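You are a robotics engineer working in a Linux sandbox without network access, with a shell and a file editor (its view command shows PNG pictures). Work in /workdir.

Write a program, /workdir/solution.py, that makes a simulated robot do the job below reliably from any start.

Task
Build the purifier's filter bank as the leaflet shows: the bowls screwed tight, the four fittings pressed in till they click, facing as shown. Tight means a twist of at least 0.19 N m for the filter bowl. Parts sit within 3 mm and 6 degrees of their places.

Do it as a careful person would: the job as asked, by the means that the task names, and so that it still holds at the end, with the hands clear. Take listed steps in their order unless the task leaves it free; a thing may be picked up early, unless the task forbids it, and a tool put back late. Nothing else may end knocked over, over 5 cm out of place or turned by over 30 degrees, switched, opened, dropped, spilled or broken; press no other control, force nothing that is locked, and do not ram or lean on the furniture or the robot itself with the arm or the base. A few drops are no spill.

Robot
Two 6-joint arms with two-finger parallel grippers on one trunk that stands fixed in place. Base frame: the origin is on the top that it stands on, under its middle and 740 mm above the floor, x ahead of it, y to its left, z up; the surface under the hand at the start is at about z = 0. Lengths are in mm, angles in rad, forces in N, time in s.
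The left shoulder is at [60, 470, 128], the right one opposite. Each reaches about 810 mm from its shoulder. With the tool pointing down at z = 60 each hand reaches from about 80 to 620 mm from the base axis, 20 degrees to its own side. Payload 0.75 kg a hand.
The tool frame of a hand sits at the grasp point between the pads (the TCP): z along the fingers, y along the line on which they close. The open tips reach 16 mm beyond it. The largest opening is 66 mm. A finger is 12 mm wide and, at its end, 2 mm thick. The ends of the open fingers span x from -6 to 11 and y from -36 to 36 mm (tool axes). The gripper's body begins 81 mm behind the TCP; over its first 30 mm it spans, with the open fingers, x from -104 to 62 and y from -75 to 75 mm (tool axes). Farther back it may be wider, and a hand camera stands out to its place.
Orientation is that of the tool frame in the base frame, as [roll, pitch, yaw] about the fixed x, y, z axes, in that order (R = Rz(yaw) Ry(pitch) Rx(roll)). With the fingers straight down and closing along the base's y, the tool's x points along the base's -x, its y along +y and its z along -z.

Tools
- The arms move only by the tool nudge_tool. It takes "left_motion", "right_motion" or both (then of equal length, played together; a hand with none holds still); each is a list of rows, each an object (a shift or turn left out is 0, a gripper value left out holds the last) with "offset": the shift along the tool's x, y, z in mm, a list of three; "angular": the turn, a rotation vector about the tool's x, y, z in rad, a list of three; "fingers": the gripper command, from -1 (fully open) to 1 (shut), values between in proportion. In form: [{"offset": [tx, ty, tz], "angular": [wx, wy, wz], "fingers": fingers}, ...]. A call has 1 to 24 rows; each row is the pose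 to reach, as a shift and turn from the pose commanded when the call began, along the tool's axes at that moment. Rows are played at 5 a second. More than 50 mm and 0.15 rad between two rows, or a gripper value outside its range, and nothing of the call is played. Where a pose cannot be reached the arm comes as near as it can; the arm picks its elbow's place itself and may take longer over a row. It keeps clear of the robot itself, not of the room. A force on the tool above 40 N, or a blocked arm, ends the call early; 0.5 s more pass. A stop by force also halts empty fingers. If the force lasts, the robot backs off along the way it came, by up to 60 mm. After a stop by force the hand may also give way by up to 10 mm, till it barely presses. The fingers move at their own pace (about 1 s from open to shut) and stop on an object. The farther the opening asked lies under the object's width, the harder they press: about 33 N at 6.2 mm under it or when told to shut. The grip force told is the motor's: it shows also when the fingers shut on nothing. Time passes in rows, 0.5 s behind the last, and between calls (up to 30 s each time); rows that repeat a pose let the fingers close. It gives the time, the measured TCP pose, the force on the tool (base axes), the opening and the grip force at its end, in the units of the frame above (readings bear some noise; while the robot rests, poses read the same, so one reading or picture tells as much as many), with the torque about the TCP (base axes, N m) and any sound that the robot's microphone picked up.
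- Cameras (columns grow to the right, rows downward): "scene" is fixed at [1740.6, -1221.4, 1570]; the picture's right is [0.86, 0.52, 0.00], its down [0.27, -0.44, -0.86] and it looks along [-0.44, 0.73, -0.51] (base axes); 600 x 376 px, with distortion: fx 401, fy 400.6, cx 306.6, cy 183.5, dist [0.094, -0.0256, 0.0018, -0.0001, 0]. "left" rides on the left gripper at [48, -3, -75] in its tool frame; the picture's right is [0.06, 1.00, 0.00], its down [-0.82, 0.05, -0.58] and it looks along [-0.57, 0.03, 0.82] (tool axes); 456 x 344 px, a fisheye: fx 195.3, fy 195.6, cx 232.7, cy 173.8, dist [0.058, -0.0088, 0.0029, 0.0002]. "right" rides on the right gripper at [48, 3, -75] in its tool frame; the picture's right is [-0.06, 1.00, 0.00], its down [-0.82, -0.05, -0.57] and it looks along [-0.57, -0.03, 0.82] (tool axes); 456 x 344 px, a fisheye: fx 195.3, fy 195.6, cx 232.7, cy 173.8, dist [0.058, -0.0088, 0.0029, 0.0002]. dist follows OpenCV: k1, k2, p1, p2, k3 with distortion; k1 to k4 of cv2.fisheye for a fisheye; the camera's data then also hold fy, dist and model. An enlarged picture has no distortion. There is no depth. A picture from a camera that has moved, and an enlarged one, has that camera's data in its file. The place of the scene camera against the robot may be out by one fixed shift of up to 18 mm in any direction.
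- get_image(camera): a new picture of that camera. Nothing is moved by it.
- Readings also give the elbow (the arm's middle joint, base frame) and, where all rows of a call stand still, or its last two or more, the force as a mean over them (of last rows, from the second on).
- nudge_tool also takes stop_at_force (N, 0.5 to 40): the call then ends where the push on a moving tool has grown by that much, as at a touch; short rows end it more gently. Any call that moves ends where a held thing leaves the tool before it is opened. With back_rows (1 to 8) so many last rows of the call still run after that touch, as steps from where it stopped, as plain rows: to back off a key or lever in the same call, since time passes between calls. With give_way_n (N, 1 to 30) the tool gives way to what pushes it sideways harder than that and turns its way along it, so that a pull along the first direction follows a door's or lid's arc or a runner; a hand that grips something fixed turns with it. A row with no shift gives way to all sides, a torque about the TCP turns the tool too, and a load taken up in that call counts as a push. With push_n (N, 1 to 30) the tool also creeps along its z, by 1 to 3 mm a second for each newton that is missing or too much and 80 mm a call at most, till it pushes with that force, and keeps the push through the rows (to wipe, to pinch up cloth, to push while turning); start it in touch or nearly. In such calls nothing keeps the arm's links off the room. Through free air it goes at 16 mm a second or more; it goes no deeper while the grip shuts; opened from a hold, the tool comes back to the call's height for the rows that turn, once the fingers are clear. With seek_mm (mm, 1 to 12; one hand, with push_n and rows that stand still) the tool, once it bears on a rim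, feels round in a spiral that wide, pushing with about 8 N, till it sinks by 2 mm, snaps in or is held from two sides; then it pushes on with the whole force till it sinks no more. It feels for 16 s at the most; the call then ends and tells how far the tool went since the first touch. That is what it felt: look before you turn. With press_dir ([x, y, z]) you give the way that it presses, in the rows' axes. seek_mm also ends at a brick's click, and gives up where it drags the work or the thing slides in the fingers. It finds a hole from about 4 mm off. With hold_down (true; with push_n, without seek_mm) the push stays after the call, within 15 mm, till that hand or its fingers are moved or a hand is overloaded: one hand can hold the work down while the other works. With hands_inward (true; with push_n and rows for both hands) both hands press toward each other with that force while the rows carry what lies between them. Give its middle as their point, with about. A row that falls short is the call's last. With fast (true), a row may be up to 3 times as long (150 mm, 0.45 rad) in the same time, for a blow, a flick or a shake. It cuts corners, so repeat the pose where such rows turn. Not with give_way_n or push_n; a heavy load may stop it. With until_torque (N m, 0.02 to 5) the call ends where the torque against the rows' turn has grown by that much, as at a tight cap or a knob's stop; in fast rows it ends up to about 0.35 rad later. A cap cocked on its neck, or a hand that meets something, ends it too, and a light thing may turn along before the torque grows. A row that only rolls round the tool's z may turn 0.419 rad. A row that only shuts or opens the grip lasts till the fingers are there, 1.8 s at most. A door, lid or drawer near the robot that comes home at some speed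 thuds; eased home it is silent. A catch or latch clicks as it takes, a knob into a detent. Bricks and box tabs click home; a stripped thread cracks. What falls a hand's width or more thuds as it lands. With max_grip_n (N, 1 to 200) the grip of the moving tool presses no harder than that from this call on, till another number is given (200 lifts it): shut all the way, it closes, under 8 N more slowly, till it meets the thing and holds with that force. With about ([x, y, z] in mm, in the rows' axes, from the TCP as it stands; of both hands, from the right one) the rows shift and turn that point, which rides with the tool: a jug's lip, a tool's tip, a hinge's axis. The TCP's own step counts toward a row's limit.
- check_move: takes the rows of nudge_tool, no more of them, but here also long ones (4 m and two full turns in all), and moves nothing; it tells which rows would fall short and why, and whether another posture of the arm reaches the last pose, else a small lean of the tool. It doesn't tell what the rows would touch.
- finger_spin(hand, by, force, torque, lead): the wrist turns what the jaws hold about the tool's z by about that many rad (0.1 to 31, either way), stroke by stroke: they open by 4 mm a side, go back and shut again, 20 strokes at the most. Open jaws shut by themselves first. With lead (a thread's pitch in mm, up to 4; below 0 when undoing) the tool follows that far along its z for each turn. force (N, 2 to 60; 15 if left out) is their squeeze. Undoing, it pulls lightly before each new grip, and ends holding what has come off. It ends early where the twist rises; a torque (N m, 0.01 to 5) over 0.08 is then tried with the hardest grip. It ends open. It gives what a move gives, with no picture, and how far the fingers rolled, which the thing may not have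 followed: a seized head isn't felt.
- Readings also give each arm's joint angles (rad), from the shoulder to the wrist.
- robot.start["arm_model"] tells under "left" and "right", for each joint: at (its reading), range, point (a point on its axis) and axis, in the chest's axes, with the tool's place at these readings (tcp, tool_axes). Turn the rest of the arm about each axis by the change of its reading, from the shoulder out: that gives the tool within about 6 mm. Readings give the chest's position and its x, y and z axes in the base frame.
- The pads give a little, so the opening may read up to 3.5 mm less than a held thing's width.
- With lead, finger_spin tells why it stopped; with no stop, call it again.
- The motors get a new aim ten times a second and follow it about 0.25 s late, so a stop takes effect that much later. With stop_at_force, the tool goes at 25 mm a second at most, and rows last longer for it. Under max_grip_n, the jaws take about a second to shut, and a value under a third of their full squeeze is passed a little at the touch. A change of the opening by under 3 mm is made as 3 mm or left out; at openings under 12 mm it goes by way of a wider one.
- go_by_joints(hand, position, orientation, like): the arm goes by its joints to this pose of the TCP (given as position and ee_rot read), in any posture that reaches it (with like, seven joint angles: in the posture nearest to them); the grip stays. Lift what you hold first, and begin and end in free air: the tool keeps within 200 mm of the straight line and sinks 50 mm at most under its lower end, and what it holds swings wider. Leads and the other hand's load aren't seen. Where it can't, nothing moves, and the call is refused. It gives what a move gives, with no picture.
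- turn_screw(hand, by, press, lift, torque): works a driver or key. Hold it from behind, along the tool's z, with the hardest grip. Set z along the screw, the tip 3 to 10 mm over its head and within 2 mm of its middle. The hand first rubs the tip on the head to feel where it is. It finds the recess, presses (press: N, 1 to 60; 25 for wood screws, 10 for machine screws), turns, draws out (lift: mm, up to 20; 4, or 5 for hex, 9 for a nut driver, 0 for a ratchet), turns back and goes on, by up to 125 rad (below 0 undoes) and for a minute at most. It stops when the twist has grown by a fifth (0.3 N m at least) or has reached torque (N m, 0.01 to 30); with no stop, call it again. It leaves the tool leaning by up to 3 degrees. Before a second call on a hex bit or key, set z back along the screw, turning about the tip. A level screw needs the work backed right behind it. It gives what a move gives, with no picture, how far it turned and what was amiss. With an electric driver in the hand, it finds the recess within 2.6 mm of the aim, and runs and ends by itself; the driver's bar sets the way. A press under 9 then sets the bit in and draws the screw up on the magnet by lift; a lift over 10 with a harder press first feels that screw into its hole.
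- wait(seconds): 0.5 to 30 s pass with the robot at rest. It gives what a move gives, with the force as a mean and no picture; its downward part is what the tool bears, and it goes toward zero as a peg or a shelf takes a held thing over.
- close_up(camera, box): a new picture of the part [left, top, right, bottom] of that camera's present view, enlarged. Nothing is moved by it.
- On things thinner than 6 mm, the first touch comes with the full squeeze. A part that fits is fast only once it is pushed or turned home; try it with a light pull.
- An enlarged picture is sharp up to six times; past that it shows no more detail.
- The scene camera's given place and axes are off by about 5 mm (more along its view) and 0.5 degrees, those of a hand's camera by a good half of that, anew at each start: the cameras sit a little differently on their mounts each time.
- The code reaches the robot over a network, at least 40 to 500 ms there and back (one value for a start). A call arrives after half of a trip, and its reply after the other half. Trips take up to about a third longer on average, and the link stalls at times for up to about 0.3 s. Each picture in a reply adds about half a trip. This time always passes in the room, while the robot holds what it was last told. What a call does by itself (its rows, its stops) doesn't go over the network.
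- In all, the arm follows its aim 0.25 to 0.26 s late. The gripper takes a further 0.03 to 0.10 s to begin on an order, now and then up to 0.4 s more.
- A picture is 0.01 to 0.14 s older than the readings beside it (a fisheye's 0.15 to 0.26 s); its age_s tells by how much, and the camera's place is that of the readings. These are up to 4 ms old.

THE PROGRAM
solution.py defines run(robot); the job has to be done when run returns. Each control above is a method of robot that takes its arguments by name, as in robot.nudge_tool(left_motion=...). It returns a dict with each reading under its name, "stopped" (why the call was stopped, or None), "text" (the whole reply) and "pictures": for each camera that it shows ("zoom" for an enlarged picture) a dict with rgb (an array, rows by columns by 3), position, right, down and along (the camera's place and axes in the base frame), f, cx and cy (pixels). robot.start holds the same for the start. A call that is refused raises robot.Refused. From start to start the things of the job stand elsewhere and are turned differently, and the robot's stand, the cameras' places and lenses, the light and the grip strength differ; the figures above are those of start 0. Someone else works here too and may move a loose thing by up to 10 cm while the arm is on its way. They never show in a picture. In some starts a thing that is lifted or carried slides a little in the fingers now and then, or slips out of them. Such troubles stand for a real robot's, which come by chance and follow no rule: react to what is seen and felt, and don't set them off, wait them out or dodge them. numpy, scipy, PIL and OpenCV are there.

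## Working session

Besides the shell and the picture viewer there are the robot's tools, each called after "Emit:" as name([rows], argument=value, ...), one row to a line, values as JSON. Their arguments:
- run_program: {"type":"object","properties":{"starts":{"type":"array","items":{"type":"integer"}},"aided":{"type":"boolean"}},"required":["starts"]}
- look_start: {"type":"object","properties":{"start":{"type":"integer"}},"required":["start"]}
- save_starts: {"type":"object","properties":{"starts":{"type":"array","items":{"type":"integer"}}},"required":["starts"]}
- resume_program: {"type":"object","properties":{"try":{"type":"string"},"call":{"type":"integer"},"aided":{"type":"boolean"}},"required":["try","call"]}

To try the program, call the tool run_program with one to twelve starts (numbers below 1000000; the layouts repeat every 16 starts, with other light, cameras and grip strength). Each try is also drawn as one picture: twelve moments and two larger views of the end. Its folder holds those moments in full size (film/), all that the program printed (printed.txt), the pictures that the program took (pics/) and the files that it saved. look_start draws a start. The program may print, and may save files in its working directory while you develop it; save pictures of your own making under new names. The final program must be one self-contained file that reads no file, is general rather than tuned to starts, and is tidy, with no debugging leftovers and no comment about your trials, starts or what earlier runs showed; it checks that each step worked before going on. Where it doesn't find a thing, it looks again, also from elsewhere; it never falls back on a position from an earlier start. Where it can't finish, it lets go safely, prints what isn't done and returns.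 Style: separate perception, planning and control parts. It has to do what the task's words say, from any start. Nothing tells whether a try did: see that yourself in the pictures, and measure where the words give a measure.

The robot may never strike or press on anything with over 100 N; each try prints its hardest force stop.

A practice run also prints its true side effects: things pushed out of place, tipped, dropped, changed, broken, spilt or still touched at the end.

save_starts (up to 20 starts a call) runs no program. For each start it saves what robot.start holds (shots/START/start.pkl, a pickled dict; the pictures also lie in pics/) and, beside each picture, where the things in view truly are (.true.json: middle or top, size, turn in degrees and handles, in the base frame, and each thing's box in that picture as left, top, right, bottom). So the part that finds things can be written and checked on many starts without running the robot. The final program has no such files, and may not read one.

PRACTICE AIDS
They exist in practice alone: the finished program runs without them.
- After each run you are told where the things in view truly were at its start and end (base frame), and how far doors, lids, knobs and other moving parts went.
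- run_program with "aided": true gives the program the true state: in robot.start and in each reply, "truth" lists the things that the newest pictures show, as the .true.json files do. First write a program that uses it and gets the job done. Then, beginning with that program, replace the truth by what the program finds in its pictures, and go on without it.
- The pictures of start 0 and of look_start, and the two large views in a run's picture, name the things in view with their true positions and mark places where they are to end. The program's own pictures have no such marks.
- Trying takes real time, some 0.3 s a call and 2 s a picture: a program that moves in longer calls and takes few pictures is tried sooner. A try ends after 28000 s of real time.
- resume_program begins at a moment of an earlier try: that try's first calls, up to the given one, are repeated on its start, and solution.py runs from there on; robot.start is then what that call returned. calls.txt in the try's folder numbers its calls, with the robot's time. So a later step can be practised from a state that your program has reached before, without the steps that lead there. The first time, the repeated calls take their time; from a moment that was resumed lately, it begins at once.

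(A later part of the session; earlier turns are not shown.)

```bash
cd /workdir; cat src/00_head.py src/10_geometry.py src/20_shapes.py src/22_hand.py
```

```text
"""Builds the purifier's filter bank with two soft, roughly calibrated arms.

The file has five parts: geometry, models of the things, perception, control and
planning, followed by the job itself. Lengths are in mm, angles in rad.
"""
from copy import copy
from dataclasses import dataclass, field
from functools import cached_property, lru_cache
from itertools import product, takewhile

import cv2
import numpy as np
from scipy.ndimage import gaussian_filter1d, maximum_filter
from scipy.optimize import least_squares
from scipy.spatial import ConvexHull
from scipy.spatial.transform import Rotation

cv2.setNumThreads(1)
# ======================================================================================
# Geometry
# ======================================================================================

X, Y, Z = np.eye(3)
DEG = np.pi / 180


def turn(vector):
    """The rotation matrix of a rotation vector."""
    return cv2.Rodrigues(np.asarray(vector, float))[0]


def turn_vector(matrix):
    return Rotation.from_matrix(matrix).as_rotvec()


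def unit(v):
    return v / (np.linalg.norm(v, axis=-1, keepdims=True) + 1e-12)


def wrap(angle):
    return (angle + np.pi) % (2 * np.pi) - np.pi


def bearing(v):
    return float(np.arctan2(v[1], v[0]))


def turn_between(a, b):
    """The shortest rotation that takes the unit vector a to b."""
    axis = np.cross(a, b)
    return turn(unit(axis) * np.arctan2(np.linalg.norm(axis), a @ b))


def twist_length(twist):
    return max(np.linalg.norm(twist[:3]), 290 * np.linalg.norm(twist[3:]))


class Pose:
    """A place p and axes R (as columns)."""

    def __init__(self, p=(0, 0, 0), R=np.eye(3)):
        self.p, self.R = np.array(p, float), np.array(R, float)

    def __matmul__(self, other):
        return Pose(self.at(other.p), self.R @ other.R)

    def at(self, points):
        return np.asarray(points, float) @ self.R.T + self.p

    def local(self, points):
        return (np.asarray(points, float) - self.p) @ self.R

    def inverse(self):
        return Pose(-self.R.T @ self.p, self.R.T)

    def shifted(self, step):
        return Pose(self.p + step, self.R)

    def twisted(self, twist):
        """Shifted by twist[:3] and turned about its own origin by twist[3:]."""
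        return Pose(self.p + twist[:3], turn(twist[3:]) @ self.R)

    def twist_to(self, other):
        return np.r_[other.p - self.p, turn_vector(other.R @ self.R.T)]

    def turned_about(self, point, vector):
        R = turn(vector)
        return Pose(point + R @ (self.p - point), R @ self.R)

    @property
    def axis(self):
        return self.R[:, 2]

    @property
    def yaw(self):
        return bearing(self.R[:, 0])


def upright(p, yaw=0.0):
    return Pose(p, turn(Z * yaw))


def tool_axes(heading, lean):
    """Tool axes with level jaws, the fingers leaning from straight down toward a heading."""
    return turn(Z * heading) @ turn(Y * (np.pi - lean))


class Kinematics:
    """One arm: waist, shoulder, elbow, forearm roll, wrist pitch and wrist roll."""

    UPPER = np.array([60.0, 0.0, 300.0])
    FORE = 300.0
    HAND = 199.7
    LOW = np.array([-3.05, -1.81, 0.22, -3.05, -1.83, -3.05])
    HIGH = np.array([3.05, 1.22, 3.10, 3.05, 2.19, 3.05])

    def __init__(self, shoulder):
        self.shoulder = np.array(shoulder, float)

    def chain(self, q):
        """The tool's pose, and each joint's axis with a point on it."""
        waist = turn(Z * q[0])
        upper = waist @ turn(Y * q[1])
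        fore = upper @ turn(Y * q[2])
        rolled = fore @ turn(Z * q[3])
        pitched = rolled @ turn(Y * q[4])
        elbow = self.shoulder + upper @ self.UPPER
        wrist = elbow + fore[:, 2] * self.FORE
        tool = Pose(wrist + pitched[:, 2] * self.HAND, pitched @ turn(Z * q[5]))
        axes = np.array([Z, waist[:, 1], waist[:, 1], fore[:, 2], rolled[:, 1], pitched[:, 2]])
        return tool, axes, np.array([self.shoulder, self.shoulder, elbow, wrist, wrist, wrist])

    def forward(self, q):
        return self.chain(q)[0]

    def jacobian(self, q, point):
        _, axes, points = self.chain(q)
        return np.vstack([np.cross(axes, point - points).T, axes.T])

    def links(self, tool):
        """Points along the upper arm, the elbow and the forearm, and the arm's radius at each."""
        q = self.inverse(tool)
        upper = turn(Z * q[0]) @ turn(Y * q[1])
        elbow, wrist = self.shoulder + upper @ self.UPPER, tool.p - self.HAND * tool.axis
        points = np.vstack([self.shoulder + np.outer(np.arange(150, 300, 20), upper[:, 2]),
                            elbow + np.outer([-25, 25], upper[:, 1]), np.linspace(elbow, wrist, 9)])
        return points, np.repeat([17, 30, 32], [8, 2, 9])

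    def stretch(self, tool):
        """How far the wrist is from the shoulder."""
        return float(np.linalg.norm(tool.p - self.HAND * tool.axis - self.shoulder))

    def inverse(self, tool):
        """Joint angles with the elbow up and the wrist unflipped; the arm is stretched
        out toward a pose that lies too far off."""
        wrist = tool.p - self.HAND * tool.axis - self.shoulder
        upper, crank = np.linalg.norm(self.UPPER), np.arctan2(self.UPPER[0], self.UPPER[2])
        cosine = (wrist @ wrist - upper ** 2 - self.FORE ** 2) / (2 * upper * self.FORE)
        bend = np.arccos(np.clip(cosine, -1, 1))
        lift = np.arctan2(self.FORE * np.sin(bend), upper + self.FORE * np.cos(bend))
        q = [bearing(wrist), np.arctan2(np.hypot(*wrist[:2]), wrist[2]) - lift - crank, bend + crank]
        M = (turn(Z * q[0]) @ turn(Y * (q[1] + q[2]))).T @ tool.R
        return np.array(q + [bearing(M[:, 2]), np.arccos(np.clip(M[2, 2], -1, 1)), np.arctan2(M[2, 1], -M[2, 0])])
# ======================================================================================
# Models of the things
# ======================================================================================


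def across(axis):
    """Two unit vectors at right angles to an axis and to each other."""
    first = unit(np.cross(axis, X if abs(axis[0]) < 0.8 else Y))
    return first, np.cross(axis, first)


def circle(middle, axis, radius, count):
    angles = np.linspace(0, 2 * np.pi, count, endpoint=False)
    return middle + radius * np.c_[np.cos(angles), np.sin(angles)] @ across(axis)


@dataclass
class Shape:
    """A thing in its own frame: the edges to look for, the cylinders that hide what lies behind
    them, and the further convex pieces that take up room."""

    rims: list = field(default_factory=list)     # (middle, axis, radius)
    walls: list = field(default_factory=list)    # (one end, other end, radius)
    lines: list = field(default_factory=list)    # (one end, other end)
    solids: list = field(default_factory=list)   # (one end, other end, radius)
    blocks: list = field(default_factory=list)   # the corners of a convex piece
    spots: list = field(default_factory=list)    # points that show its colour, if no solids do
    grain: list = field(default_factory=list)    # points among ribs that run along z
    spacing: float = 5.0

    def rim(self, z, radius, xy=(0, 0)):
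        self.rims.append((np.array([*xy, z], float), Z, radius))
        return self

    def wall(self, low, high, radius, xy=(0, 0)):
        self.walls.append((np.array([*xy, low], float), np.array([*xy, high], float), radius))
        return self

    def solid(self, low, high, radius, xy=(0, 0)):
        self.solids.append((np.array([*xy, low], float), np.array([*xy, high], float), radius))
        return self

    def drum(self, a, b, radius):
        """A solid cylinder with its outline, along any axis."""
        a, b = np.array(a, float), np.array(b, float)
        axis = unit(b - a)
        self.rims += [(a, axis, radius), (b, axis, radius)]
        self.walls.append((a, b, radius))
        self.solids.append((a + 0.3 * axis, b - 0.3 * axis, radius - 0.1))
        return self

    def block(self, x, y, z):
        self.blocks.append(np.array(list(product(x, y, z)), float))
        return self

    def pillar(self, low, high, radius, xy=(0, 0)):
        self.blocks.append(np.vstack([circle((*xy, z), Z, radius / np.cos(np.pi / 12), 12) for z in (low, high)]))
        return self

    def line(self, a, b):
        self.lines.append((np.array(a, float), np.array(b, float)))
        return self

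    def hulls(self, grown):
        """For each convex piece, points that span it."""
        return [np.vstack([circle(end, unit(b - a), radius + grown, 16) for end in
                           (a - grown * unit(b - a), b + grown * unit(b - a))])
                for a, b, radius in self.solids] + self.blocks

    @cached_property
    def paint(self):
        """Points that show the thing's colour from any side."""
        return np.vstack(self.spots or [circle(a + (b - a) * share, unit(b - a), 0.8 * radius, 6) for a, b, radius
                                        in self.solids if radius > 6.5 for share in (0.3, 0.65, 0.95)])

    @cached_property
    def faces(self):
        """For each block, the planes that bound it."""
        return [np.unique(ConvexHull(block).equations.round(5), axis=0) for block in self.blocks]

    @cached_property
    def skin(self):
        """Points all over the thing."""
        rings = [circle(a + (b - a) * share, unit(b - a), radius, 10) for a, b, radius in self.solids
                 for share in np.linspace(0, 1, int(np.linalg.norm(b - a) / 25) + 2)]
        return np.vstack(rings + self.blocks)

    def edges(self, eye, spacing):
        """Points on the edges as seen from an eye, with the edges' directions."""
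        points, tangents = [], []

        def add_line(a, b):
            count = max(2, int(np.linalg.norm(b - a) / spacing))
            points.append(a + np.outer((np.arange(count) + 0.5) / count, b - a))
            tangents.append(np.tile(unit(b - a), (count, 1)))

        for middle, axis, radius in self.rims:
            u, v = across(axis)
            angles = np.linspace(0, 2 * np.pi, max(16, int(2 * np.pi * radius / spacing)), endpoint=False)
            cos, sin = np.cos(angles)[:, None], np.sin(angles)[:, None]
            points.append(middle + radius * (cos * u + sin * v))
            tangents.append(cos * v - sin * u)
        for a, b, radius in self.walls:
            axis = unit(b - a)
            toward = (eye - a) - axis * ((eye - a) @ axis)
            ratio = radius / (np.linalg.norm(toward) + 1e-9)
            if ratio < 1:
                side = np.cross(axis, unit(toward)) * np.sqrt(1 - ratio ** 2)
                for sign in (-1, 1):
                    out = radius * (unit(toward) * ratio + sign * side)
                    add_line(a + out, b + out)
        for a, b in self.lines:
            add_line(a, b)
        return np.vstack(points), np.vstack(tangents)

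    def hides(self, points, eye, margin):
        """Which points lie behind the thing's solids, each grown by a margin."""
        hidden = np.zeros(len(points), bool)
        for a, b, radius in self.solids:
            axis, length = unit(b - a), np.linalg.norm(b - a)
            start, step = points - a, eye - points
            height, climb = start @ axis, step @ axis + 1e-9
            start, step = start - np.outer(height, axis), step - np.outer(climb, axis)
            ends = np.array([-margin - height, length + margin - height]) / climb
            first, last = np.maximum(ends.min(0), 0), np.minimum(ends.max(0), 1)
            nearest = np.clip(-(start * step).sum(1) / ((step * step).sum(1) + 1e-9), first, last)
            gap = np.linalg.norm(start + nearest[:, None] * step, axis=1)
            hidden |= (first < last) & (gap < radius + margin)
        return hidden


@dataclass(eq=False)
class Body:
    """A shape at a pose. The columns of spread are the twists by which it may be off."""

    shape: Shape
    pose: Pose
    spread: np.ndarray = field(default_factory=lambda: np.zeros((6, 0)))


def spread_about(frame, origin, *sigmas):
    """The spread of a body at an origin, with errors along and about another frame's axes."""
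    shifts = [np.r_[axis, 0, 0, 0] for axis in frame.R.T]
    turns = [np.r_[np.cross(axis, origin - frame.p), axis] for axis in frame.R.T]
    return np.array(shifts + turns).T * sigmas


def uncertain(shape, pose, *sigmas, frame=None):
    """A body that may be off along and about the axes of a frame, by default upright at its origin."""
    return Body(shape, pose, spread_about(frame or Pose(pose.p), pose.p, *sigmas))
# --------------------------------------------------------------------------------------
# The hand, in the tool's frame
# --------------------------------------------------------------------------------------

FULL_OPENING = 66.0
# Sections of a finger: z, least and greatest x, and its inner and outer face beyond the opening.
FINGER = np.array([[15.5, -2.5, 7.5, 0.0, 2.0], [0.0, -9.0, 12.0, 1.3, 9.5], [-35.0, -24.0, 21.0, 4.3, 25.0],
                   [-50.0, -29.0, 30.0, 5.6, 29.0], [-60.0, -24.0, 26.0, 6.5, 29.0], [-75.0, -19.0, 22.0, 6.5, 29.0]])
TIP_X, TIP_Z, TIP_HALF_WIDTH = 2.5, 15.5, 5.0
# Boxes round the rail, its plate, the two cameras and the wrist: the spans of x, y and z.
HAND_BOXES = [((-18, 18), (-75, 75), (-102, -75)), ((-32, 30), (-45, 45), (-104, -94)),
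              ((37, 61), (-11, 11), (-94, -73)), ((-112, -58), (-22, 22), (-140, -96)),
              ((-38, 28), (-30, 30), (-200, -104))]


def finger_section(z, opening, side, grown=0.0, count=2):
    low, high, inner, outer = (np.interp(-z, -FINGER[:, 0], column) for column in FINGER.T[1:])
    return np.array([[x, side * (opening / 2 + y), z] for x in np.linspace(low - grown, high + grown, count)
                     for y in (inner - grown, outer + grown)])


def finger_pieces(opening, grown=0.0):
    return [np.vstack([finger_section(z + grown, opening, side, grown) for z in pair])
            for side in (-1, 1) for pair in zip(FINGER[:-1, 0], FINGER[1:, 0])]


def box_points(spans, step):
    """Points on the faces of a box."""
    axes = [np.linspace(low, high, int((high - low) / step) + 2) for low, high in spans]
    grid = np.array(list(product(*axes)))
    return grid[((grid == grid.min(0)) | (grid == grid.max(0))).any(1)]


@lru_cache(None)
def hand_shape(opening):
    shape = Shape(blocks=finger_pieces(opening))
    for spans in HAND_BOXES:
        shape.block(*spans)
    return shape


@lru_cache(None)
def hand_points(opening):
    """Points on the hand, each with the room that it needs round it."""
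    fingers = np.vstack([finger_section(z, opening, side, count=3 if z > -15 else 4)
                         for z in (15.5, 8, 0, -10, -20, -35, -50, -62) for side in (-1, 1)])
    body = np.vstack([box_points(spans, 17 if spans[2][0] > -150 else 34) for spans in HAND_BOXES])
    points = np.vstack([fingers, body])
    return points, np.interp(-points[:, 2], [-12, 0, 70], [0, 0.7, 4])


@dataclass(eq=False)
class Grasp:
    """The tool's pose in a thing's frame, the thing's width between the jaws, and how poor a
    choice it is."""

    tool: Pose
    width: float
    cost: float = 0.0


def grasps(point, width, headings, leans, pad=3.0, above=-99.0, cost=0.0):
    """Grasps with level jaws that hold a point of a thing at z = pad of the tool, or nearer to the
    tips where these have to stay above some height of the thing. Angles are in degrees."""
    found = []
    for heading, lean in product(headings, leans):
        R, depth = tool_axes(heading * DEG, lean * DEG), pad
        if abs(lean) < 80:
            free = point[2] - above - TIP_HALF_WIDTH * abs(np.sin(lean * DEG))
            depth = max(pad, TIP_Z - free / np.cos(lean * DEG))
        awkward = ((abs(lean) - 15) / 40) ** 2 + 0.7 * (lean < 0)
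        found.append(Grasp(Pose(point - R @ [TIP_X, 0, depth], R), width, cost + awkward))
    return found


def rim_grasps(point, width, headings, leans, pad, cost):
    """Grasps across a cylinder that lies along x, for which the jaws need not be level."""
    found = []
    for heading, lean, side in product(headings, leans, (1, -1)):
        fingers = tool_axes(heading * DEG, lean * DEG)[:, 2]
        jaws = side * unit(np.cross(X, fingers))
        R = np.array([np.cross(jaws, fingers), jaws, fingers]).T
        found.append(Grasp(Pose(point - R @ [TIP_X, 0, pad], R), width, cost + (lean / 60) ** 2))
    return found
```

```bash
cd /workdir; cat src/24_things.py src/30_vision.py
```

```text
# --------------------------------------------------------------------------------------
# The head, the leaflet and the parts
# --------------------------------------------------------------------------------------

# The head's frame has its origin on the table, x toward the ports and y from IN to OUT.
SOCKETS = [(-17.0, y) for y in (-82.0, 0.0, 82.0)]
PORTS = [(46.1, y) for y in (-123.0, -41.0, 41.0, 123.0)]
DECK, COLLAR_TOP, PEG_TOP, PORT_TOP, TUBE_TOP, CAP_TOP = 24.0, 40.0, 47.0, 38.2, 121.0, 126.0
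WALL_X, WALL_TOP = -66.5, 47.0
TRAY_TOP, TRAY_RIM, HOLDER_FLOOR = 4.0, 13.0, 6.0
LOOSE = 31.0   # the height of the foot of a fitting or bowl that stands loosely on its seat


def head_shape():
    shape = Shape(spots=[(x, y, DECK) for x in (20, 55) for y in (-82, 0, 82)])
    shape.line((62.5, -135, DECK), (62.5, 135, DECK))
    shape.block((-66, 66), (-150, 150), (0, DECK)).block((WALL_X - 2, WALL_X + 2), (-150, 150), (0, WALL_TOP))
    for xy in SOCKETS:
        shape.rim(COLLAR_TOP, 32.8, xy).rim(COLLAR_TOP, 27.55, xy).pillar(DECK, COLLAR_TOP, 32.8, xy)
        shape.rim(PEG_TOP, 3.75, xy).wall(38, 44, 5.54, xy).solid(DECK, PEG_TOP - 1.5, 5.5, xy)
    for xy in PORTS:
        shape.rim(PORT_TOP, 4.87, xy).rim(PORT_TOP, 10.35, xy).solid(DECK, PORT_TOP, 10.35, xy)
    return shape


def leaflet_shape():
    """A board that leans back from its front edge, which is the frame's y axis, over a flat base."""
    board = np.array([[0, -210, 1], [0, 210, 1], [-133, 210, 269], [-133, -210, 269]], float)
    back = np.array([[-193, -210, 1], [-193, 210, 1]], float)
    shape = Shape(blocks=[np.vstack([board, back])], spots=list(0.93 * board + 0.07 * board.mean(0)), spacing=14.0)
    for a, b in zip([*board, *back], [*np.roll(board, 1, axis=0), *board[:2]]):
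        shape.line(a, b)
    return shape


def sleeve(height, radius, bore, chamfer):
    """A hollow cylinder whose bore is chamfered at both ends."""
    shape = Shape().wall(1, height - 1, radius).solid(chamfer + 0.3, height - chamfer - 0.3, radius - 0.1)
    return shape.rim(0.5, radius).rim(height - 0.5, radius).rim(chamfer, bore).rim(height - chamfer, bore)


def bowl_shape():
    shape = Shape().rim(0, 25.6).wall(1, 15, 25.6).rim(15, 29).rim(19, 29).wall(72, 107, 26.1)
    shape.grain = [point for z in (27, 40, 53, 66) for point in circle(Z * z, Z, 22, 7)]
    return shape.rim(108, 26.1).rim(112, 22.2).solid(1, 107, 25.4).pillar(0, 111, 26)


def stem():
    return Shape(spacing=3.0).drum((0, 0, 1), (0, 0, 12), 4.4)


def elbow_shape():
    """An elbow whose branch points along x."""
    shape = stem().drum((0, 0, 12.7), (0, 0, 36), 8.0).rim(38, 6.0).drum((21.4, 0, 29), (23.1, 0, 29), 6.05)
    root, end = np.array([[4.0, 0, 29], [20.5, 0, 29]])
    shape.rims += [(end, X, 7.5), (end + 2.6 * X, X, 2.9)]
    shape.walls.append((root, end, 7.5))
    shape.solids.append((root, end - 0.3 * X, 7.4))
    return shape


def gauge_shape():
    """A gauge whose dial faces along x."""
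    shape = stem().drum((-6.7, 0, 42), (8.3, 0, 42), 19.0).solid(12, 24, 6.4)
    shape.rims.append((np.array([-8.8, 0, 42]), X, 17.05))
    return shape


@dataclass(eq=False)
class Kind:
    """A kind of thing. A part's frame has its origin at the middle of its foot, z up."""

    name: str
    shape: Shape
    colour: str
    height: float = 0.0
    radius: float = 100.0
    grasps: list = ()
    entries: tuple = ()      # the heights at which its foot passes onto or into something
    home: float = 0.0        # the height of its foot in its seat
    pushes: tuple = ()       # the forces in N with which it is pressed home, in turn
    facing: float = None     # the yaw that it has in its seat, unless it is round
    clicks: bool = False
    reversible: bool = False

    @property
    def middle(self):
        return Z * self.height / 2

    def alike(self, pose):
        """The poses that cannot be told from this one."""
        ends = [pose]
        if self.reversible and pose.axis[2] < 0.7:
            ends.append(pose @ Pose(2 * self.middle, turn(X * np.pi)))
        yaws = np.arange(-180, 180, 10) * DEG if self.facing is None else [0.0]
        return [end @ upright((0, 0, 0), yaw) for end in ends for yaw in yaws]

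    def lying(self, level):
        """Its pose when it lies along x on a level surface, its middle over the origin."""
        roll = np.pi / 2 if self in (INLET, OUTLET) else 0.0
        return Pose((-self.height / 2, 0, level + self.radius), turn(Y * np.pi / 2) @ turn(Z * roll))


STEEP, SLANTED = (5, 15, 25, 33, 40), (5, 15, 25, 35, 45, 55)


def long_grasps(height, width, top, lying_pad):
    """Grasps near the top of a long part, and across its middle for when it lies."""
    return (grasps((0, 0, top), width, [0], SLANTED + (-25, -45), 4.0)
            + grasps((0, 0, 0.45 * height), width, [0], (-90, 90, -105, 105), lying_pad, cost=-3.0))


def cartridge(name, colour):
    return Kind(f"{name} cartridge", sleeve(79, 19, 9.75, 1.55), colour, 79, 19, long_grasps(79, 38, 64, 2.0),
                (TUBE_TOP,), 34.0, (7,), reversible=True)


def fitting(name, shape, colour, height, radius, ways, facing):
    return Kind(name, shape, colour, height, radius, ways, (PORT_TOP,), 26.0, (10, 17, 24, 31), facing, clicks=True)


WALL_GRASPS = [grasp for y in (-138, -122, -108, 108, 122, 138)
               for grasp in grasps((WALL_X, y, 40), 4, [-90 * np.sign(y)], (-25, -10, 5, 15, 25, 35), 8.0)]
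ELBOW_GRASPS = (grasps((1, 0, 29), 16, (0, 180), (-40, -25, -10) + SLANTED, 6.0, 16.5)
                + grasps((7.5, 0, 29), 31, (-90, 90), (-45, 15, 45), 9.0, 16.5, 2.0))
GAUGE_GRASPS = (grasps((0, 0, 45), 17, (-90, 90), (-40, -25, -10) + SLANTED, 6.0)
                + grasps((0, 0, 42), 38, (0, 180), (-45, -10) + SLANTED[:-1], 9.0, cost=0.3)
                + rim_grasps((0, 0, 42), 38, (90, 100, 110, 120), (15, 25, 35, 45, 50), 9.5, 0.6))
STOPPER_GRASPS = grasps((0, 0, 24), 18, [0], SLANTED + (40, 50, -15, -40, -45, -50), 8.0, 16.5)

HEAD = Kind("filter head", head_shape(), "white", grasps=WALL_GRASPS)
LEAFLET = Kind("leaflet", leaflet_shape(), "white")
HOLDER, PEG = Shape().drum((0, 0, -2), (0, 0, 12.3), 9.0), Shape().solid(0, 22, 5.5)
TUBE = Kind("core tube", sleeve(96, 8.9, 5.85, 0.8), "grey", 96, 9, long_grasps(96, 18, 80, 9.0),
            (PEG_TOP,), 25.0, (7,), reversible=True)
SEAL = Kind("rubber seal", sleeve(9.3, 16, 9.6, 1.35), "red", 9.3, 16, grasps((0, 0, 6.5), 32, [0], STEEP, above=1.5),
            (TUBE_TOP,), 25.0, reversible=True)
SEDIMENT, CARBON, MINERAL = cartridge("sediment", "white"), cartridge("carbon", "black"), cartridge("mineral", "blue")
CAP = Kind("end cap", Shape().drum((0, 0, 0.3), (0, 0, 12.75), 17).rim(14, 15.8), "green", 14, 17,
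           grasps((0, 0, 8.5), 34, [0], STEEP, above=2.2), (TUBE_TOP,), 112.0, (10, 20))
BOWL = Kind("filter bowl", bowl_shape(), "clear", 112, 26, long_grasps(112, 53, 96, 2.0), (CAP_TOP, COLLAR_TOP), 25.0)
INLET = fitting("blue inlet elbow", elbow_shape(), "blue", 38, 8, ELBOW_GRASPS, -np.pi / 2)
OUTLET = fitting("yellow outlet elbow", elbow_shape(), "yellow", 38, 8, ELBOW_GRASPS, np.pi / 2)
GAUGE = fitting("pressure gauge", gauge_shape(), "black", 61, 8.5, GAUGE_GRASPS, 0.0)
STOPPER = fitting("red stopper", stem().drum((0, 0, 12), (0, 0, 28.7), 9.0).rim(30, 7.8), "red", 30, 9,
                  STOPPER_GRASPS, None)

# The leaflet's steps. Within a step the seat that is farthest from the parts' tray comes first.
STEPS = ([(TUBE, xy) for xy in SOCKETS] + [(SEAL, xy) for xy in SOCKETS]
         + list(zip((MINERAL, CARBON, SEDIMENT), SOCKETS[::-1]))
         + [(CAP, xy) for xy in SOCKETS[::-1]] + [(BOWL, xy) for xy in SOCKETS[::-1]]
         + [(INLET, PORTS[0]), (OUTLET, PORTS[3]), (GAUGE, PORTS[1]), (STOPPER, PORTS[2])])


@dataclass(eq=False)
class Part:
    """One part. Its pose is in the base frame while it is loose, in the head's while it is on
    a seat, and None while it is held or not found. It is done once it was seen to be home."""

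    kind: Kind
    pose: Pose = None
    seat: tuple = None
    done: bool = False


class World:
    """Where everything is believed to be."""

    def __init__(self):
        self.head, self.leaflet = None, None
        self.parts = [Part(kind) for kind, _ in STEPS]
        self.holders = []     # the pegs and holders on the trays
        self.clearings = []   # the middles of the trays

    def pose_of(self, part):
        return self.head @ part.pose if part.seat else part.pose

    def body_of(self, part):
        return Body(part.kind.shape, self.pose_of(part))

    def part_bodies(self, but=None):
        return [self.body_of(part) for part in self.parts if part.pose and part is not but] + self.holders

    def fixtures(self):
        return [Body(kind.shape, pose) for kind, pose in ((HEAD, self.head), (LEAFLET, self.leaflet)) if pose]

    def bodies(self, but=None):
        return self.fixtures() + self.part_bodies(but)

    def with_head_at(self, pose):
        moved = copy(self)
        moved.head = pose
        return moved
# ======================================================================================
# Perception: pictures and the fitting of edges
# ======================================================================================


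def camera_pose(picture):
    axes = np.array([picture["right"], picture["down"], picture["along"]], float).T
    return Pose(picture["position"], Rotation.from_matrix(axes).as_matrix())


def lens_pixels(picture, pose, points):
    """Where points appear in a camera's own, distorted picture."""
    x, y, z = pose.local(points).T
    k = picture["dist"]
    if picture["model"] == "fisheye":
        radius = np.hypot(x, y) + 1e-9
        angle = np.arctan2(radius, z)
        scale = angle * (1 + sum(k[i] * angle ** (2 * i + 2) for i in range(4))) / radius
    else:
        square = (x * x + y * y) / z ** 2
        scale = (1 + k[0] * square + k[1] * square ** 2) / z
    return np.c_[picture["cx"] + picture["f"] * x * scale, picture["cy"] + picture["fy"] * y * scale]


class View:
    """An undistorted picture and the camera's pose as well as it is known."""

    def __init__(self, picture, pose):
        self.rgb = picture["rgb"].astype(np.float32)
        self.f, self.centre = picture["f"], np.array([picture["cx"], picture["cy"]])
        self.pose = pose
        self.clear = np.ones(self.rgb.shape[:2], np.uint8)

    def pixels(self, points):
        local = self.pose.local(points)
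        return self.centre + self.f * local[..., :2] / np.maximum(local[..., 2:], 1e-3)

    def rays(self, pixels):
        flat = (np.asarray(pixels, float) - self.centre) / self.f
        return unit(flat @ self.pose.R[:, :2].T + self.pose.axis)

    def on_level(self, pixels, z):
        rays = self.rays(pixels)
        return self.pose.p + rays * (z - self.pose.p[2]) / rays[..., 2:]

    def sample(self, image, pixels):
        """An image's values at a two-dimensional array of pixels."""
        grid = np.clip(pixels, -1e4, 1e4).astype(np.float32)
        return cv2.remap(image, grid[..., 0], grid[..., 1], cv2.INTER_LINEAR, borderMode=cv2.BORDER_REPLICATE)

    def shows(self, pixels):
        """Which pixels lie in the picture and are not covered by the robot's own hand."""
        height, width = self.clear.shape
        u, v = np.moveaxis(np.clip(np.round(pixels), -1, 1e4).astype(int), -1, 0)
        inside = (u >= 3) & (u < width - 3) & (v >= 3) & (v < height - 3)
        return inside & (self.clear[np.clip(v, 0, height - 1), np.clip(u, 0, width - 1)] > 0)

    def cover(self, corners, mask):
        """Clears a mask within the outline of a convex thing."""
        depth = self.pose.local(corners)[:, 2] - 15
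        front, back = depth > 0, depth <= 0
        if front.any():
            share = depth[front, None] / (depth[front, None] - depth[back])
            cuts = corners[front, None] + share[..., None] * (corners[back] - corners[front, None])
            pixels = self.pixels(np.vstack([corners[front], cuts.reshape(-1, 3)]))
            cv2.fillConvexPoly(mask, cv2.convexHull(np.clip(pixels, -3e4, 3e4).astype(np.int32)), 0)


def visible_edges(view, body, others, spacing=8.0):
    """A body's edge points in view, some pixels apart, with their directions."""
    eye = view.pose.p
    step = spacing * np.linalg.norm(body.pose.p - eye) / view.f
    points, tangents = body.shape.edges(body.pose.local(eye), step)
    keep = ~body.shape.hides(points, body.pose.local(eye), -0.25)
    points, tangents = body.pose.at(points[keep]), tangents[keep] @ body.pose.R.T
    keep = view.shows(view.pixels(points))
    for other in others:
        if other is not body:
            keep &= ~other.shape.hides(other.pose.local(points), other.pose.local(eye), 0.6)
    return points[keep], tangents[keep]


def edge_normals(view, points, tangents):
    along = unit(view.pixels(points + 0.05 * tangents) - view.pixels(points))
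    return np.c_[along[:, 1], -along[:, 0]]


def nearest_edges(view, pixels, normals, reach):
    """For each pixel: how far along its normal the likeliest edge lies, and if one does."""
    steps = np.arange(-reach - 3, reach + 4)
    line = pixels[:, None] + steps[None, :, None] * normals[:, None]
    sideways = normals[:, None, ::-1] * [-1, 1]
    profile = np.mean([view.sample(view.rgb, line + k * sideways) for k in range(-2, 3)], axis=0)
    slope = np.linalg.norm(gaussian_filter1d(profile, 1.0, axis=1, order=1), axis=2) / np.sqrt(3)
    before, middle, after = slope[:, :-2], slope[:, 1:-1], slope[:, 2:]
    peak = (middle > before) & (middle >= after) & (middle > 1.8) & (np.abs(steps[1:-1]) <= reach)
    score = peak * np.sqrt(middle) * np.exp(-2.0 * (steps[1:-1] / reach) ** 2)
    best = (np.arange(len(pixels)), score.argmax(1))
    fraction = 0.5 * (before[best] - after[best]) / (before[best] - 2 * middle[best] + after[best] - 1e-9)
    return steps[1:-1][best[1]] + np.clip(fraction, -1, 1), score[best] > 0


@dataclass
class Fit:
    """How well a body's edges were found: their number in view, the share that was met, the
    squared distance gone in units of the spread, and the information that they give on the pose."""

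    count: int = 0
    share: float = 0.0
    surprise: float = 0.0
    information: np.ndarray = field(default_factory=lambda: np.zeros((6, 6)))


def fit_body(view, body, others=(), reaches=(10, 6, 4, 3), prior=None):
    """Moves a body, within its spread about a prior pose, till its edges lie on the picture's."""
    prior = prior or body.pose
    weights = np.linalg.lstsq(body.spread, prior.twist_to(body.pose), rcond=None)[0]
    fit = Fit()
    for reach in reaches:
        points, tangents = visible_edges(view, body, others)
        if len(points) < 8:
            return Fit()
        normals = edge_normals(view, points, tangents)
        offsets, found = nearest_edges(view, view.pixels(points), normals, reach)
        local = view.pose.local(points)
        slope = np.c_[normals, -(normals * local[:, :2]).sum(1) / local[:, 2]] * view.f / local[:, 2:]
        slope = slope @ view.pose.R.T
        jacobian = np.c_[slope, np.cross(points - body.pose.p, slope)]
        design, change = jacobian @ body.spread, np.zeros(len(weights))
        for scale in np.geomspace(reach / 2, max(0.5, reach / 8), 6):
            trust = found / (1 + ((offsets - design @ change) / scale) ** 2) / 1.5 ** 2
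            normal = design.T @ (trust[:, None] * design) + np.eye(len(weights))
            change = np.linalg.solve(normal, design.T @ (trust * offsets) - weights)
        weights = weights + change
        body.pose = prior.twisted(body.spread @ weights)
        met = found & (np.abs(offsets - design @ change) < np.clip(0.2 * view.f / local[:, 2], 1.0, 1.6))
        fit = Fit(len(points), float(met.mean()), weights @ weights, jacobian.T @ (trust[:, None] * jacobian))
    return fit


# --------------------------------------------------------------------------------------
# Finding the head
# --------------------------------------------------------------------------------------

HEAD_AREA = np.array([[240, -330], [760, 330]])


def plan_view(view, area, z, step=1.0):
    """The picture laid flat on a level plane (rows along x), and where it shows that plane."""
    x, y = np.meshgrid(*(np.arange(low, high, step) for low, high in area.T), indexing="ij")
    pixels = view.pixels(np.stack([x, y, np.full(x.shape, z)], axis=-1))
    return view.sample(cv2.GaussianBlur(view.rgb, (0, 0), 0.8), pixels), view.shows(pixels)


def ring_response(slopes, radius, width):
    """For each cell: how much brighter it gets outward across a ring round that cell."""
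    half = int(radius + 3 * width + 1)
    x, y = np.mgrid[-half:half + 1, -half:half + 1]
    distance = np.hypot(x, y) + 1e-6
    ring = np.exp(-0.5 * ((distance - radius) / width) ** 2)
    ring /= ring.sum() * distance
    return sum(cv2.filter2D(slope, -1, (ring * d).astype(np.float32)) for slope, d in zip(slopes, (x, y)))


def head_marks(view):
    """The middles of the collars and ports in the head's frame, and their pixels."""
    flat, shown = plan_view(view, HEAD_AREA, COLLAR_TOP - 1)
    slopes = np.gradient(cv2.GaussianBlur(np.log(flat.min(2) + 30), (0, 0), 1))
    slopes = [slope * shown / (np.hypot(*slopes) + 0.015) for slope in slopes]
    white = cv2.blur(((flat.min(2) > 0.7 * flat.max(2)) & (flat.min(2) > 70)).astype(np.float32), (15, 15))
    scales = (0.92, 1.0, 1.08)
    collars = white * np.max([ring_response(slopes, 26.5 * s, 1.3) - 0.5 * ring_response(slopes, 34 * s, 1.3)
                              for s in scales], axis=0)
    holes = white * np.clip(ring_response(slopes, 5, 1), 0, 1)
    marks = np.array([(*xy, COLLAR_TOP) for xy in SOCKETS] + [(*xy, PORT_TOP) for xy in PORTS])
    maps = [collars] * 3 + [holes] * 4
    slack = [np.pad(maximum_filter(m, 13), 160) for m in (collars, holes)]
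    rows, columns = collars.shape
    best = (-1.0, None)
    for yaw in np.arange(-40, 41, 2) * DEG:
        for scale in scales:
            cells = np.round(scale * marks @ turn(Z * yaw).T)[:, :2].astype(int) + 160
            total = sum(slack[i >= 3][x:x + rows:2, y:y + columns:2] for i, (x, y) in enumerate(cells))
            if total.max() > best[0]:
                best = (total.max(), cells - 160 + 2 * np.array(np.unravel_index(total.argmax(), total.shape)))
    found = []
    for mark, response, cell in zip(marks, maps, best[1]):
        corner = np.maximum(cell - 6, 0)
        patch = response[corner[0]:corner[0] + 13, corner[1]:corner[1] + 13]
        if patch.size and patch.max() > 0.3:
            xy = HEAD_AREA[0] + corner + np.unravel_index(patch.argmax(), patch.shape)
            found.append((mark, view.pixels(np.r_[xy, COLLAR_TOP - 1])))
    return found


def find_head(view, others=()):
    """Searches a picture for the head. Gives its body and the fit, or None."""
    found = head_marks(view)
    if len(found) < 5:
        return None
    marks, pixels = (np.array(part) for part in zip(*found))
    flat = view.on_level(pixels, COLLAR_TOP - 1)
    a, b = ((p - p.mean(0))[:, :2] @ [1, 1j] for p in (marks, flat))
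    axes = turn(Z * np.angle((b * a.conj()).sum()))
    guess = Pose((flat.mean(0) - axes @ marks.mean(0)) * [1, 1, 0], axes)
    sigmas = np.array([20, 20, 15, 0.08, 0.08, 0.08])
    solved = least_squares(lambda w: np.r_[(view.pixels(guess.twisted(w * sigmas).at(marks)) - pixels).ravel(), 2 * w],
                           np.zeros(6), loss="soft_l1", f_scale=2)
    body = Body(HEAD.shape, guess.twisted(solved.x * sigmas), np.diag(sigmas / 2))
    return body, fit_body(view, body, others, (8, 6, 4, 3, 3))
```

```bash
cd /workdir; cat src/35_search.py src/40_calibration.py src/50_control.py
```

```text
# --------------------------------------------------------------------------------------
# Searching pictures for things that rest on the table or a tray
# --------------------------------------------------------------------------------------


@dataclass
class Rest:
    """A way in which a thing rests, with the yaws and the step in mm by which it is searched."""

    pose: Pose
    yaws: np.ndarray = field(default_factory=lambda: np.zeros(1))
    step: float = 3.0

    @property
    def yaw_step(self):
        return np.ptp(self.yaws[:2])


def ramp(value, low, high):
    return np.clip((value - low) / (high - low), 0, 1)


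def colour_map(rgb, colour):
    """How well each pixel fits a colour, from 0 to 1."""
    r, g, b = np.moveaxis(np.log(cv2.GaussianBlur(rgb, (0, 0), 0.8) + 10), -1, 0)
    brightest, darkest = np.maximum(np.maximum(r, g), b), np.minimum(np.minimum(r, g), b)
    if colour == "red":
        return ramp(r - np.maximum(g, b), 0.3, 0.5)
    if colour == "green":
        return ramp(g - np.maximum(r, b), 0.03, 0.12)
    if colour == "blue":
        return ramp(b - r, 0.22, 0.4) * ramp(b - g, 0.0, 0.1)
    if colour == "yellow":
        return ramp(g - b, 0.33, 0.5) * ramp(np.abs(r - g - 0.15), 0.3, 0.18)
    plain = ramp(brightest - darkest, 0.4, 0.25)
    level = brightest - np.percentile(brightest, 75)
    if colour == "black":
        return plain * ramp(level, -0.45, -0.8)
    if colour == "white":
        return plain * ramp(darkest - np.percentile(brightest, 75), -0.45, -0.15)
    if colour == "clear":
        return ramp(r - b, 0.22, 0.08) * ramp(b - r, 0.4, 0.25) * ramp(level, -1.1, -0.7)
    return plain * (0.5 + 0.5 * ramp(level, -1.0, -0.5))


class Clues:
    """A view's edges and colours, without what known things account for."""

    def __init__(self, view, known=()):
        self.view, self.free, self.maps = view, view.clear.copy(), {}
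        smooth = cv2.GaussianBlur(view.rgb, (0, 0), 1.0)
        dx, dy = (cv2.Sobel(smooth, cv2.CV_32F, *order) for order in ((1, 0), (0, 1)))
        thin = cv2.Canny(dx.astype(np.int16), dy.astype(np.int16), 14, 26, L2gradient=True) > 0
        doubled = np.dstack([(dx * dx - dy * dy).sum(2), 2 * (dx * dy).sum(2)])
        strength = np.linalg.norm(doubled, axis=2)
        self.edges = (doubled * (thin / (strength + 1500))[..., None]).astype(np.float32)
        for body in known:
            self.explain(body)

    def explain(self, body):
        for corners in body.shape.hulls(1.5):
            self.view.cover(body.pose.at(corners), self.free)
        self.maps = {}

    def map(self, key):
        """A colour's map, or for a number the edges' directions spread by so many pixels. The
        last channel tells where the map counts."""
        if key not in self.maps:
            if isinstance(key, str):
                values = colour_map(self.view.rgb, key)[..., None]
            else:
                values = cv2.GaussianBlur(self.edges, (0, 0), key) * key * 2.5
                values /= np.maximum(np.linalg.norm(values, axis=2, keepdims=True), 1)
            self.maps[key] = np.dstack([values * self.free[..., None], self.free]).astype(np.float32)
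        return self.maps[key]

    def sample(self, key, pixels):
        grid = np.clip(pixels, -1e4, 1e4).astype(np.float32)
        return cv2.remap(self.map(key), grid, None, cv2.INTER_LINEAR, borderMode=cv2.BORDER_CONSTANT)

    def support(self, pixels, normals, spread):
        """For each row of pixels: the shares that lie on edges with these normals, and that count."""
        found = self.sample(float(np.clip(np.round(2 * spread) / 2, 1.5, 16)), pixels)
        x, y = normals.T
        return np.array([found[..., 0] * (x * x - y * y) + found[..., 1] * 2 * x * y, found[..., 2]]).mean(2)

    def support_at(self, points, tangents, shifts, blur):
        spread = blur * self.view.f / np.linalg.norm(points.mean(0) - self.view.pose.p)
        normals = edge_normals(self.view, points, tangents)
        return self.support(self.view.pixels(points + shifts[:, None]), normals, spread)


def match(clues, kind, pose, shifts, blur):
    """How well a kind of thing, at a pose moved by each of some shifts, fits all views."""
    shape = kind.shape
    paint = pose.at(shape.paint) + shifts[:, None]
    samples = [clue.sample(kind.colour, clue.view.pixels(paint)).mean(1) for clue in clues]
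    coloured, seen = np.sum(samples, axis=0).T
    score = ramp(coloured / (seen + 0.05), 0.2, 0.75)
    if score.max() < 0.2:
        return 0 * score
    clues = [clue for clue, sample in zip(clues, samples) if sample[:, 1].max() > 0]
    if shape.grain:
        met, seen = sum(clue.support_at(pose.at(shape.grain), pose.axis, shifts, 4.0) for clue in clues)
        score *= ramp(met / (seen + 0.2), 0.0, 0.35)
    total = 0
    for clue in clues:
        eye = pose.local(clue.view.pose.p)
        points, tangents = shape.edges(eye, shape.spacing)
        keep = ~shape.hides(points, eye, -0.25)
        total = total + clue.support_at(pose.at(points[keep]), tangents[keep] @ pose.R.T, shifts, blur)
    return score * total[0] / (total[1] + 0.4)


def level_grid(half, step):
    line = np.arange(-half, half + 1e-6, step)
    return np.stack(np.meshgrid(line, line, [0.0]), axis=-1).reshape(-1, 3)


def polish(clues, kind, pose, step, yaw_step):
    """The best match near a pose, and the pose that gives it."""
    for scale in (1.0, 0.4):
        shifts, tried = level_grid(2 * step * scale, step * scale / 2), []
        for yaw in np.array([-0.6, -0.3, 0, 0.3, 0.6]) * yaw_step * scale if yaw_step else [0]:
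            turned = pose.turned_about(pose.at(kind.middle), Z * yaw)
            scores = match(clues, kind, turned, shifts, max(1.2, step * scale * 0.6))
            tried.append((scores.max(), turned.shifted(shifts[scores.argmax()])))
        score, pose = max(tried, key=lambda pair: pair[0])
    return score, pose


def search(clues, kind, rests, area, count=1, least=0.2):
    """Up to so many things of a kind, in some rests within an area, as pairs of score and pose."""
    candidates = []
    for rest in rests:
        half = 7 * rest.step
        shifts = level_grid(half, rest.step)
        xs, ys = (np.arange(low + half, high + half, 2 * half + rest.step) for low, high in np.transpose(area))
        for yaw in rest.yaws:
            for middle in ((x, y, 0) for x in xs for y in ys):
                pose = upright(middle, yaw) @ rest.pose
                scores = match(clues, kind, pose, shifts, 0.6 * rest.step)
                candidates.append((scores.max(), pose.shifted(shifts[scores.argmax()]), rest))
    candidates = sorted((c for c in candidates if c[0] > 0.4 * least), key=lambda c: -c[0])[:8 + 4 * count]
    found = []
    while len(found) < count and candidates:
        polished = [(*polish(clues, kind, pose, rest.step, rest.yaw_step), rest) for _, pose, rest in candidates]
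        polished.sort(key=lambda c: -c[0])
        score, pose, _ = polished[0]
        if score < least:
            break
        found.append((score, pose))
        for clue in clues:
            clue.explain(Body(kind.shape, pose))
        candidates = [c for c in polished if c[0] > 0.7 * least
                      and np.linalg.norm(c[1].at(kind.middle) - pose.at(kind.middle)) > 1.8 * kind.radius]
    return found


def locate(view, body, others=()):
    """Tries a body all over its spread, and leaves it where its edges fit the picture best."""
    prior = body.pose
    points, tangents = visible_edges(view, body, others)
    if len(points) < 8:
        return Fit()
    pixels, normals = view.pixels(points), edge_normals(view, points, tangents)
    moves = np.array([(view.pixels(points + 0.01 * (twist[:3] + np.cross(twist[3:], points - prior.p))) - pixels)
                      / 0.01 for twist in body.spread.T])
    _, sizes, ways = np.linalg.svd((moves * normals).sum(2).T / np.sqrt(len(points)), full_matrices=False)
    sizes, ways = sizes[:3], ways[:3]
    step = 1.5
    while np.prod(2 * np.floor(3 * sizes / step) + 1) > 9000:
        step *= 1.15
    lines = [np.arange(-count, count + 1) * step / size for size, count in zip(sizes, np.floor(3 * sizes / step))]
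    weights = np.stack(np.meshgrid(*lines), axis=-1).reshape(-1, len(sizes)) @ ways
    weights = weights[np.linalg.norm(weights, axis=1) < 3.3]
    met, seen = Clues(view).support(pixels + np.tensordot(weights, moves, 1), normals, 1.2 * step)
    scores = met / (seen + 0.2) - 0.006 * (weights ** 2).sum(1)
    starts = [np.zeros(len(moves))]
    for _ in range(4):
        starts.append(weights[scores.argmax()])
        scores[np.linalg.norm((weights - starts[-1]) @ ways.T * sizes, axis=1) < 3 * step] = -9
    results = []
    for start in starts:
        body.pose = prior.twisted(body.spread @ start)
        fit = fit_body(view, body, others, (int(3 * step + 4), 6, 4, 3, 3), prior)
        results.append((fit.share * min(1, fit.count / len(points)) - 0.004 * fit.surprise, fit, body.pose))
    _, fit, body.pose = max(results, key=lambda result: result[0])
    return fit
# --------------------------------------------------------------------------------------
# Calibration: where a hand and its camera truly are
# --------------------------------------------------------------------------------------


class ArmModel:
    """Turns an arm's readings into true poses. Its errors are an offset of each joint, a sag
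    of shoulder and elbow that grows with the reach, and a shift and turn of the camera."""

    SIGMAS = np.r_[[0.035, 0.015, 0.015, 0.07, 0.03, 0.05], [0.006, 0.004], [3.5] * 3, [0.008] * 3]

    def __init__(self, kinematics, mount):
        self.kinematics, self.nominal_mount = kinematics, mount
        self.errors = np.zeros(len(self.SIGMAS))

    def offsets(self, q):
        forearm = np.sin(q[1] + q[2])
        load = np.array([0, np.sin(q[1] + 0.2) + forearm - 1.5, forearm - 1, 0, 0, 0])
        return self.errors[:6] + load * np.r_[0, self.errors[6:8], 0, 0, 0]

    def tool(self, q):
        """The tool's true pose at these readings."""
        return self.kinematics.forward(q + self.offsets(q))

    def readings(self, tool):
        """The readings at which the tool truly has this pose."""
        q = self.kinematics.inverse(tool)
        return q - self.offsets(q)

    @property
    def mount(self):
        return self.nominal_mount.twisted(self.errors[8:])

    def readings_of(self, picture):
        return self.kinematics.inverse(camera_pose(picture) @ self.nominal_mount.inverse())


@dataclass
class Sighting:
    """The head as one hand's camera saw it: its pose in the camera's frame, with the square
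    root of the information on that pose."""

    model: ArmModel
    q: np.ndarray
    seen: Pose
    weight: np.ndarray

    @classmethod
    def of(cls, model, q, view, body, fit):
        floor = np.diag(np.r_[[0.25] * 3, [0.0015] * 3] ** 2)
        covariance = np.linalg.inv(fit.information + 1e-6 * np.eye(6)) + floor
        weight = np.linalg.cholesky(np.linalg.inv(covariance)).T
        return cls(model, q, view.pose.inverse() @ body.pose, weight)

    def residual(self, head):
        return self.weight @ head.twist_to(self.model.tool(self.q) @ self.model.mount @ self.seen)


def calibrate(models, sightings, head):
    """Sets the arms' errors so that all sightings agree on one head that stands on the table.
    Gives that head's pose and each sighting's misfit."""
    count = len(ArmModel.SIGMAS)

    def apply(weights):
        for i, model in enumerate(models):
            model.errors = weights[3 + i * count:3 + (i + 1) * count] * ArmModel.SIGMAS
        return upright([*weights[:2], 0], weights[2] / 200)

    def residuals(weights):
        pose = apply(weights)
        misfits = [sighting.residual(pose) for sighting in sightings]
        return np.concatenate([m / (1 + m @ m / 40) ** 0.35 for m in misfits] + [weights[3:]])

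    start = np.concatenate([head.p[:2], [head.yaw * 200]] + [m.errors / ArmModel.SIGMAS for m in models])
    head = apply(least_squares(residuals, start, max_nfev=25, ftol=1e-4).x)
    return head, [float(np.linalg.norm(sighting.residual(head))) for sighting in sightings]
# ======================================================================================
# Control
# ======================================================================================


class Trouble(Exception):
    """A step did not work out."""


class Stopped(Trouble):
    """A move was cut short."""


class Link:
    """The calls to the robot, and its latest readings."""

    def __init__(self, robot):
        self.robot, self.readings = robot, robot.start

    def call(self, name, **arguments):
        try:
            reply = getattr(self.robot, name)(**arguments)
        except self.robot.Refused as refusal:
            raise Trouble(f"the robot refused {name}: {refusal}") from None
        if "left_position" in reply:
            self.readings = reply
        return reply

    def close_up(self, camera, pose, points, border):
        """An enlarged picture that takes in these points and some pixels round them."""
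        lens = self.robot.start["pictures"][camera]
        size = np.array(lens["rgb"].shape[1::-1])
        pixels = np.clip(lens_pixels(lens, pose, points), 0, size)
        low, high = pixels.min(0) - border, pixels.max(0) + border
        grow = np.maximum(76 - (high - low), 0) / 2
        box = np.r_[np.maximum(low - grow, 0), np.minimum(high + grow, size)]
        return self.call("close_up", camera=camera, box=[int(round(b)) for b in box])["pictures"]["zoom"]


class Arm:
    """Moves one hand along true poses.

    A soft joint rests off its aim by a sag that wanders slowly, and trails it by a friction
    band in the way that it moves. Both are added to the aims, and the sag is learnt anew after
    each move through free air."""

    SAG = np.array([0.0, 0.022, 0.007, 0.0, 0.001, 0.0])
    BAND = np.array([0.002, 0.019, 0.005, 0.0015, 0.003, 0.002])
    STIFFNESS = np.array([170.0, 190.0, 150.0, 40.0, 45.0, 15.0])
    ROW_MM, ROW_RAD, ROW_TIME, ROWS_A_CALL = 48.0, 0.145, 0.2, 24
    FAST = 190.0

    def __init__(self, link, side):
        self.link, self.side, self.sign = link, side, 1 if side == "left" else -1
        start = link.robot.start
        self.kinematics = Kinematics(np.add(start["chest position"], start["arm_model"][side]["point"][1]))
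        self.model = ArmModel(self.kinematics, self.read_pose().inverse() @ camera_pose(start["pictures"][side]))
        self.sag = self.SAG.copy()
        self.commanded = self.read_pose()
        self.load = None

    # -- readings ------------------------------------------------------------------------

    def reading(self, name):
        return self.link.readings[f"{self.side}_{name}"]

    def read_pose(self):
        return Pose(self.reading("position"), Rotation.from_euler("xyz", self.reading("ee_rot")).as_matrix())

    @property
    def q(self):
        return self.kinematics.inverse(self.read_pose())

    @property
    def tool(self):
        return self.model.tool(self.q)

    @property
    def opening(self):
        return self.reading("grip_width")

    def look(self, points, border=12):
        """A close view of some points from this hand's camera."""
        picture = self.link.close_up(self.side, self.tool @ self.model.mount, np.atleast_2d(points), border)
        q = self.model.readings_of(picture)
        view = View(picture, self.model.tool(q) @ self.model.mount)
        view.q, view.tool = q, self.model.tool(q)
        for piece in finger_pieces(self.opening, 1.5):
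            view.cover(view.tool.at(piece), view.clear)
        return view

    # -- moves ---------------------------------------------------------------------------

    def travel(self, tool):
        """Goes to a pose by the joints, which also makes the commanded pose known."""
        self.commanded = self.kinematics.forward(self.model.readings(tool) - self.sag)
        self.link.call("go_by_joints", hand=self.side, position=self.commanded.p.tolist(),
                       orientation=Rotation.from_matrix(self.commanded.R).as_euler("xyz").tolist())

    def send(self, poses, opening=None, **options):
        """Sends commanded poses as rows."""
        fingers = {} if opening is None else {"fingers": float(np.clip(1 - 2 * opening / FULL_OPENING, -1, 1))}
        for first in range(0, len(poses), self.ROWS_A_CALL):
            batch = poses[first:first + self.ROWS_A_CALL]
            steps = [self.commanded.inverse() @ pose for pose in batch]
            rows = [{"offset": s.p.tolist(), "angular": turn_vector(s.R).tolist(), **fingers} for s in steps]
            reply = self.link.call("nudge_tool", **{f"{self.side}_motion": rows}, **options)
            self.commanded = batch[-1]
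            if reply["stopped"]:
                raise Stopped(reply["stopped"])

    def play(self, aims, opening=None, **options):
        """Sends joint aims, in rows that are short enough."""
        poses, last = [], self.commanded
        for aim in aims:
            pose = self.kinematics.forward(aim)
            twist = last.twist_to(pose)
            count = int(max(np.linalg.norm(twist[:3]) / self.ROW_MM, np.linalg.norm(twist[3:]) / self.ROW_RAD)) + 1
            poses += [last.twisted(twist * (i + 1) / count) for i in range(count)]
            last = pose
        self.send(poses, opening, **options)

    def follow(self, path, rest=1, opening=None, free=True):
        """Goes through joint readings, one a row."""
        aims, anchor, way = [], self.q, np.zeros(6)
        for q in path:
            moving = np.abs(q - anchor) > 0.0012
            way = np.where(moving, np.sign(q - anchor), way)
            anchor = np.where(moving, q, anchor)
            aims.append(q - self.sag + way * self.BAND)
        self.play(aims + aims[-1:] * rest, opening)
        if free:
            self.sag = self.SAG + np.clip(self.sag + 0.6 * (self.q - path[-1]) - self.SAG, -0.012, 0.012)

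    def line(self, start, end, speed):
        """The readings, one a row, along a straight line."""
        twist = start.twist_to(end)
        count = int(np.ceil(twist_length(twist) / (self.ROW_TIME * speed) - 0.01))
        return [self.model.readings(start.twisted(twist * (i + 1) / count)) for i in range(count)]

    def arc(self, start, end):
        """The readings, one a row, of a move in which all joints turn evenly."""
        a, b = self.model.readings(start), self.model.readings(end)
        tools = [self.kinematics.forward(q) for q in np.linspace(a, b, 7)]
        longest = max(twist_length(first.twist_to(second)) for first, second in zip(tools, tools[1:]))
        return list(np.linspace(a, b, int(6 * longest / (self.ROW_TIME * self.FAST)) + 2)[1:])

    def move(self, *poses, speed=150.0, **options):
        """Takes the tool along straight lines through these poses."""
        path = [q for a, b in zip((self.tool, *poses), poses) for q in self.line(a, b, speed)]
        self.follow(path or [self.model.readings(poses[-1])], **options)

    def settle(self, tool, point, tolerance, tries=3):
        """Corrects the hand till a point that it carries lies near enough to where this pose puts it."""
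        for _ in range(tries):
            error = self.tool.at(tool.local(point)) - point
            if np.linalg.norm(error) < tolerance:
                return
            self.move(tool)

    def give(self, q, point, force):
        """How far the joints' aims must lie beyond their readings for a point of the hand to press."""
        return self.kinematics.jacobian(q, point)[:3].T @ force / 1000 / self.STIFFNESS

    def grip(self, opening, rows=1, **options):
        self.send([self.commanded] * rows, opening, **options)
```

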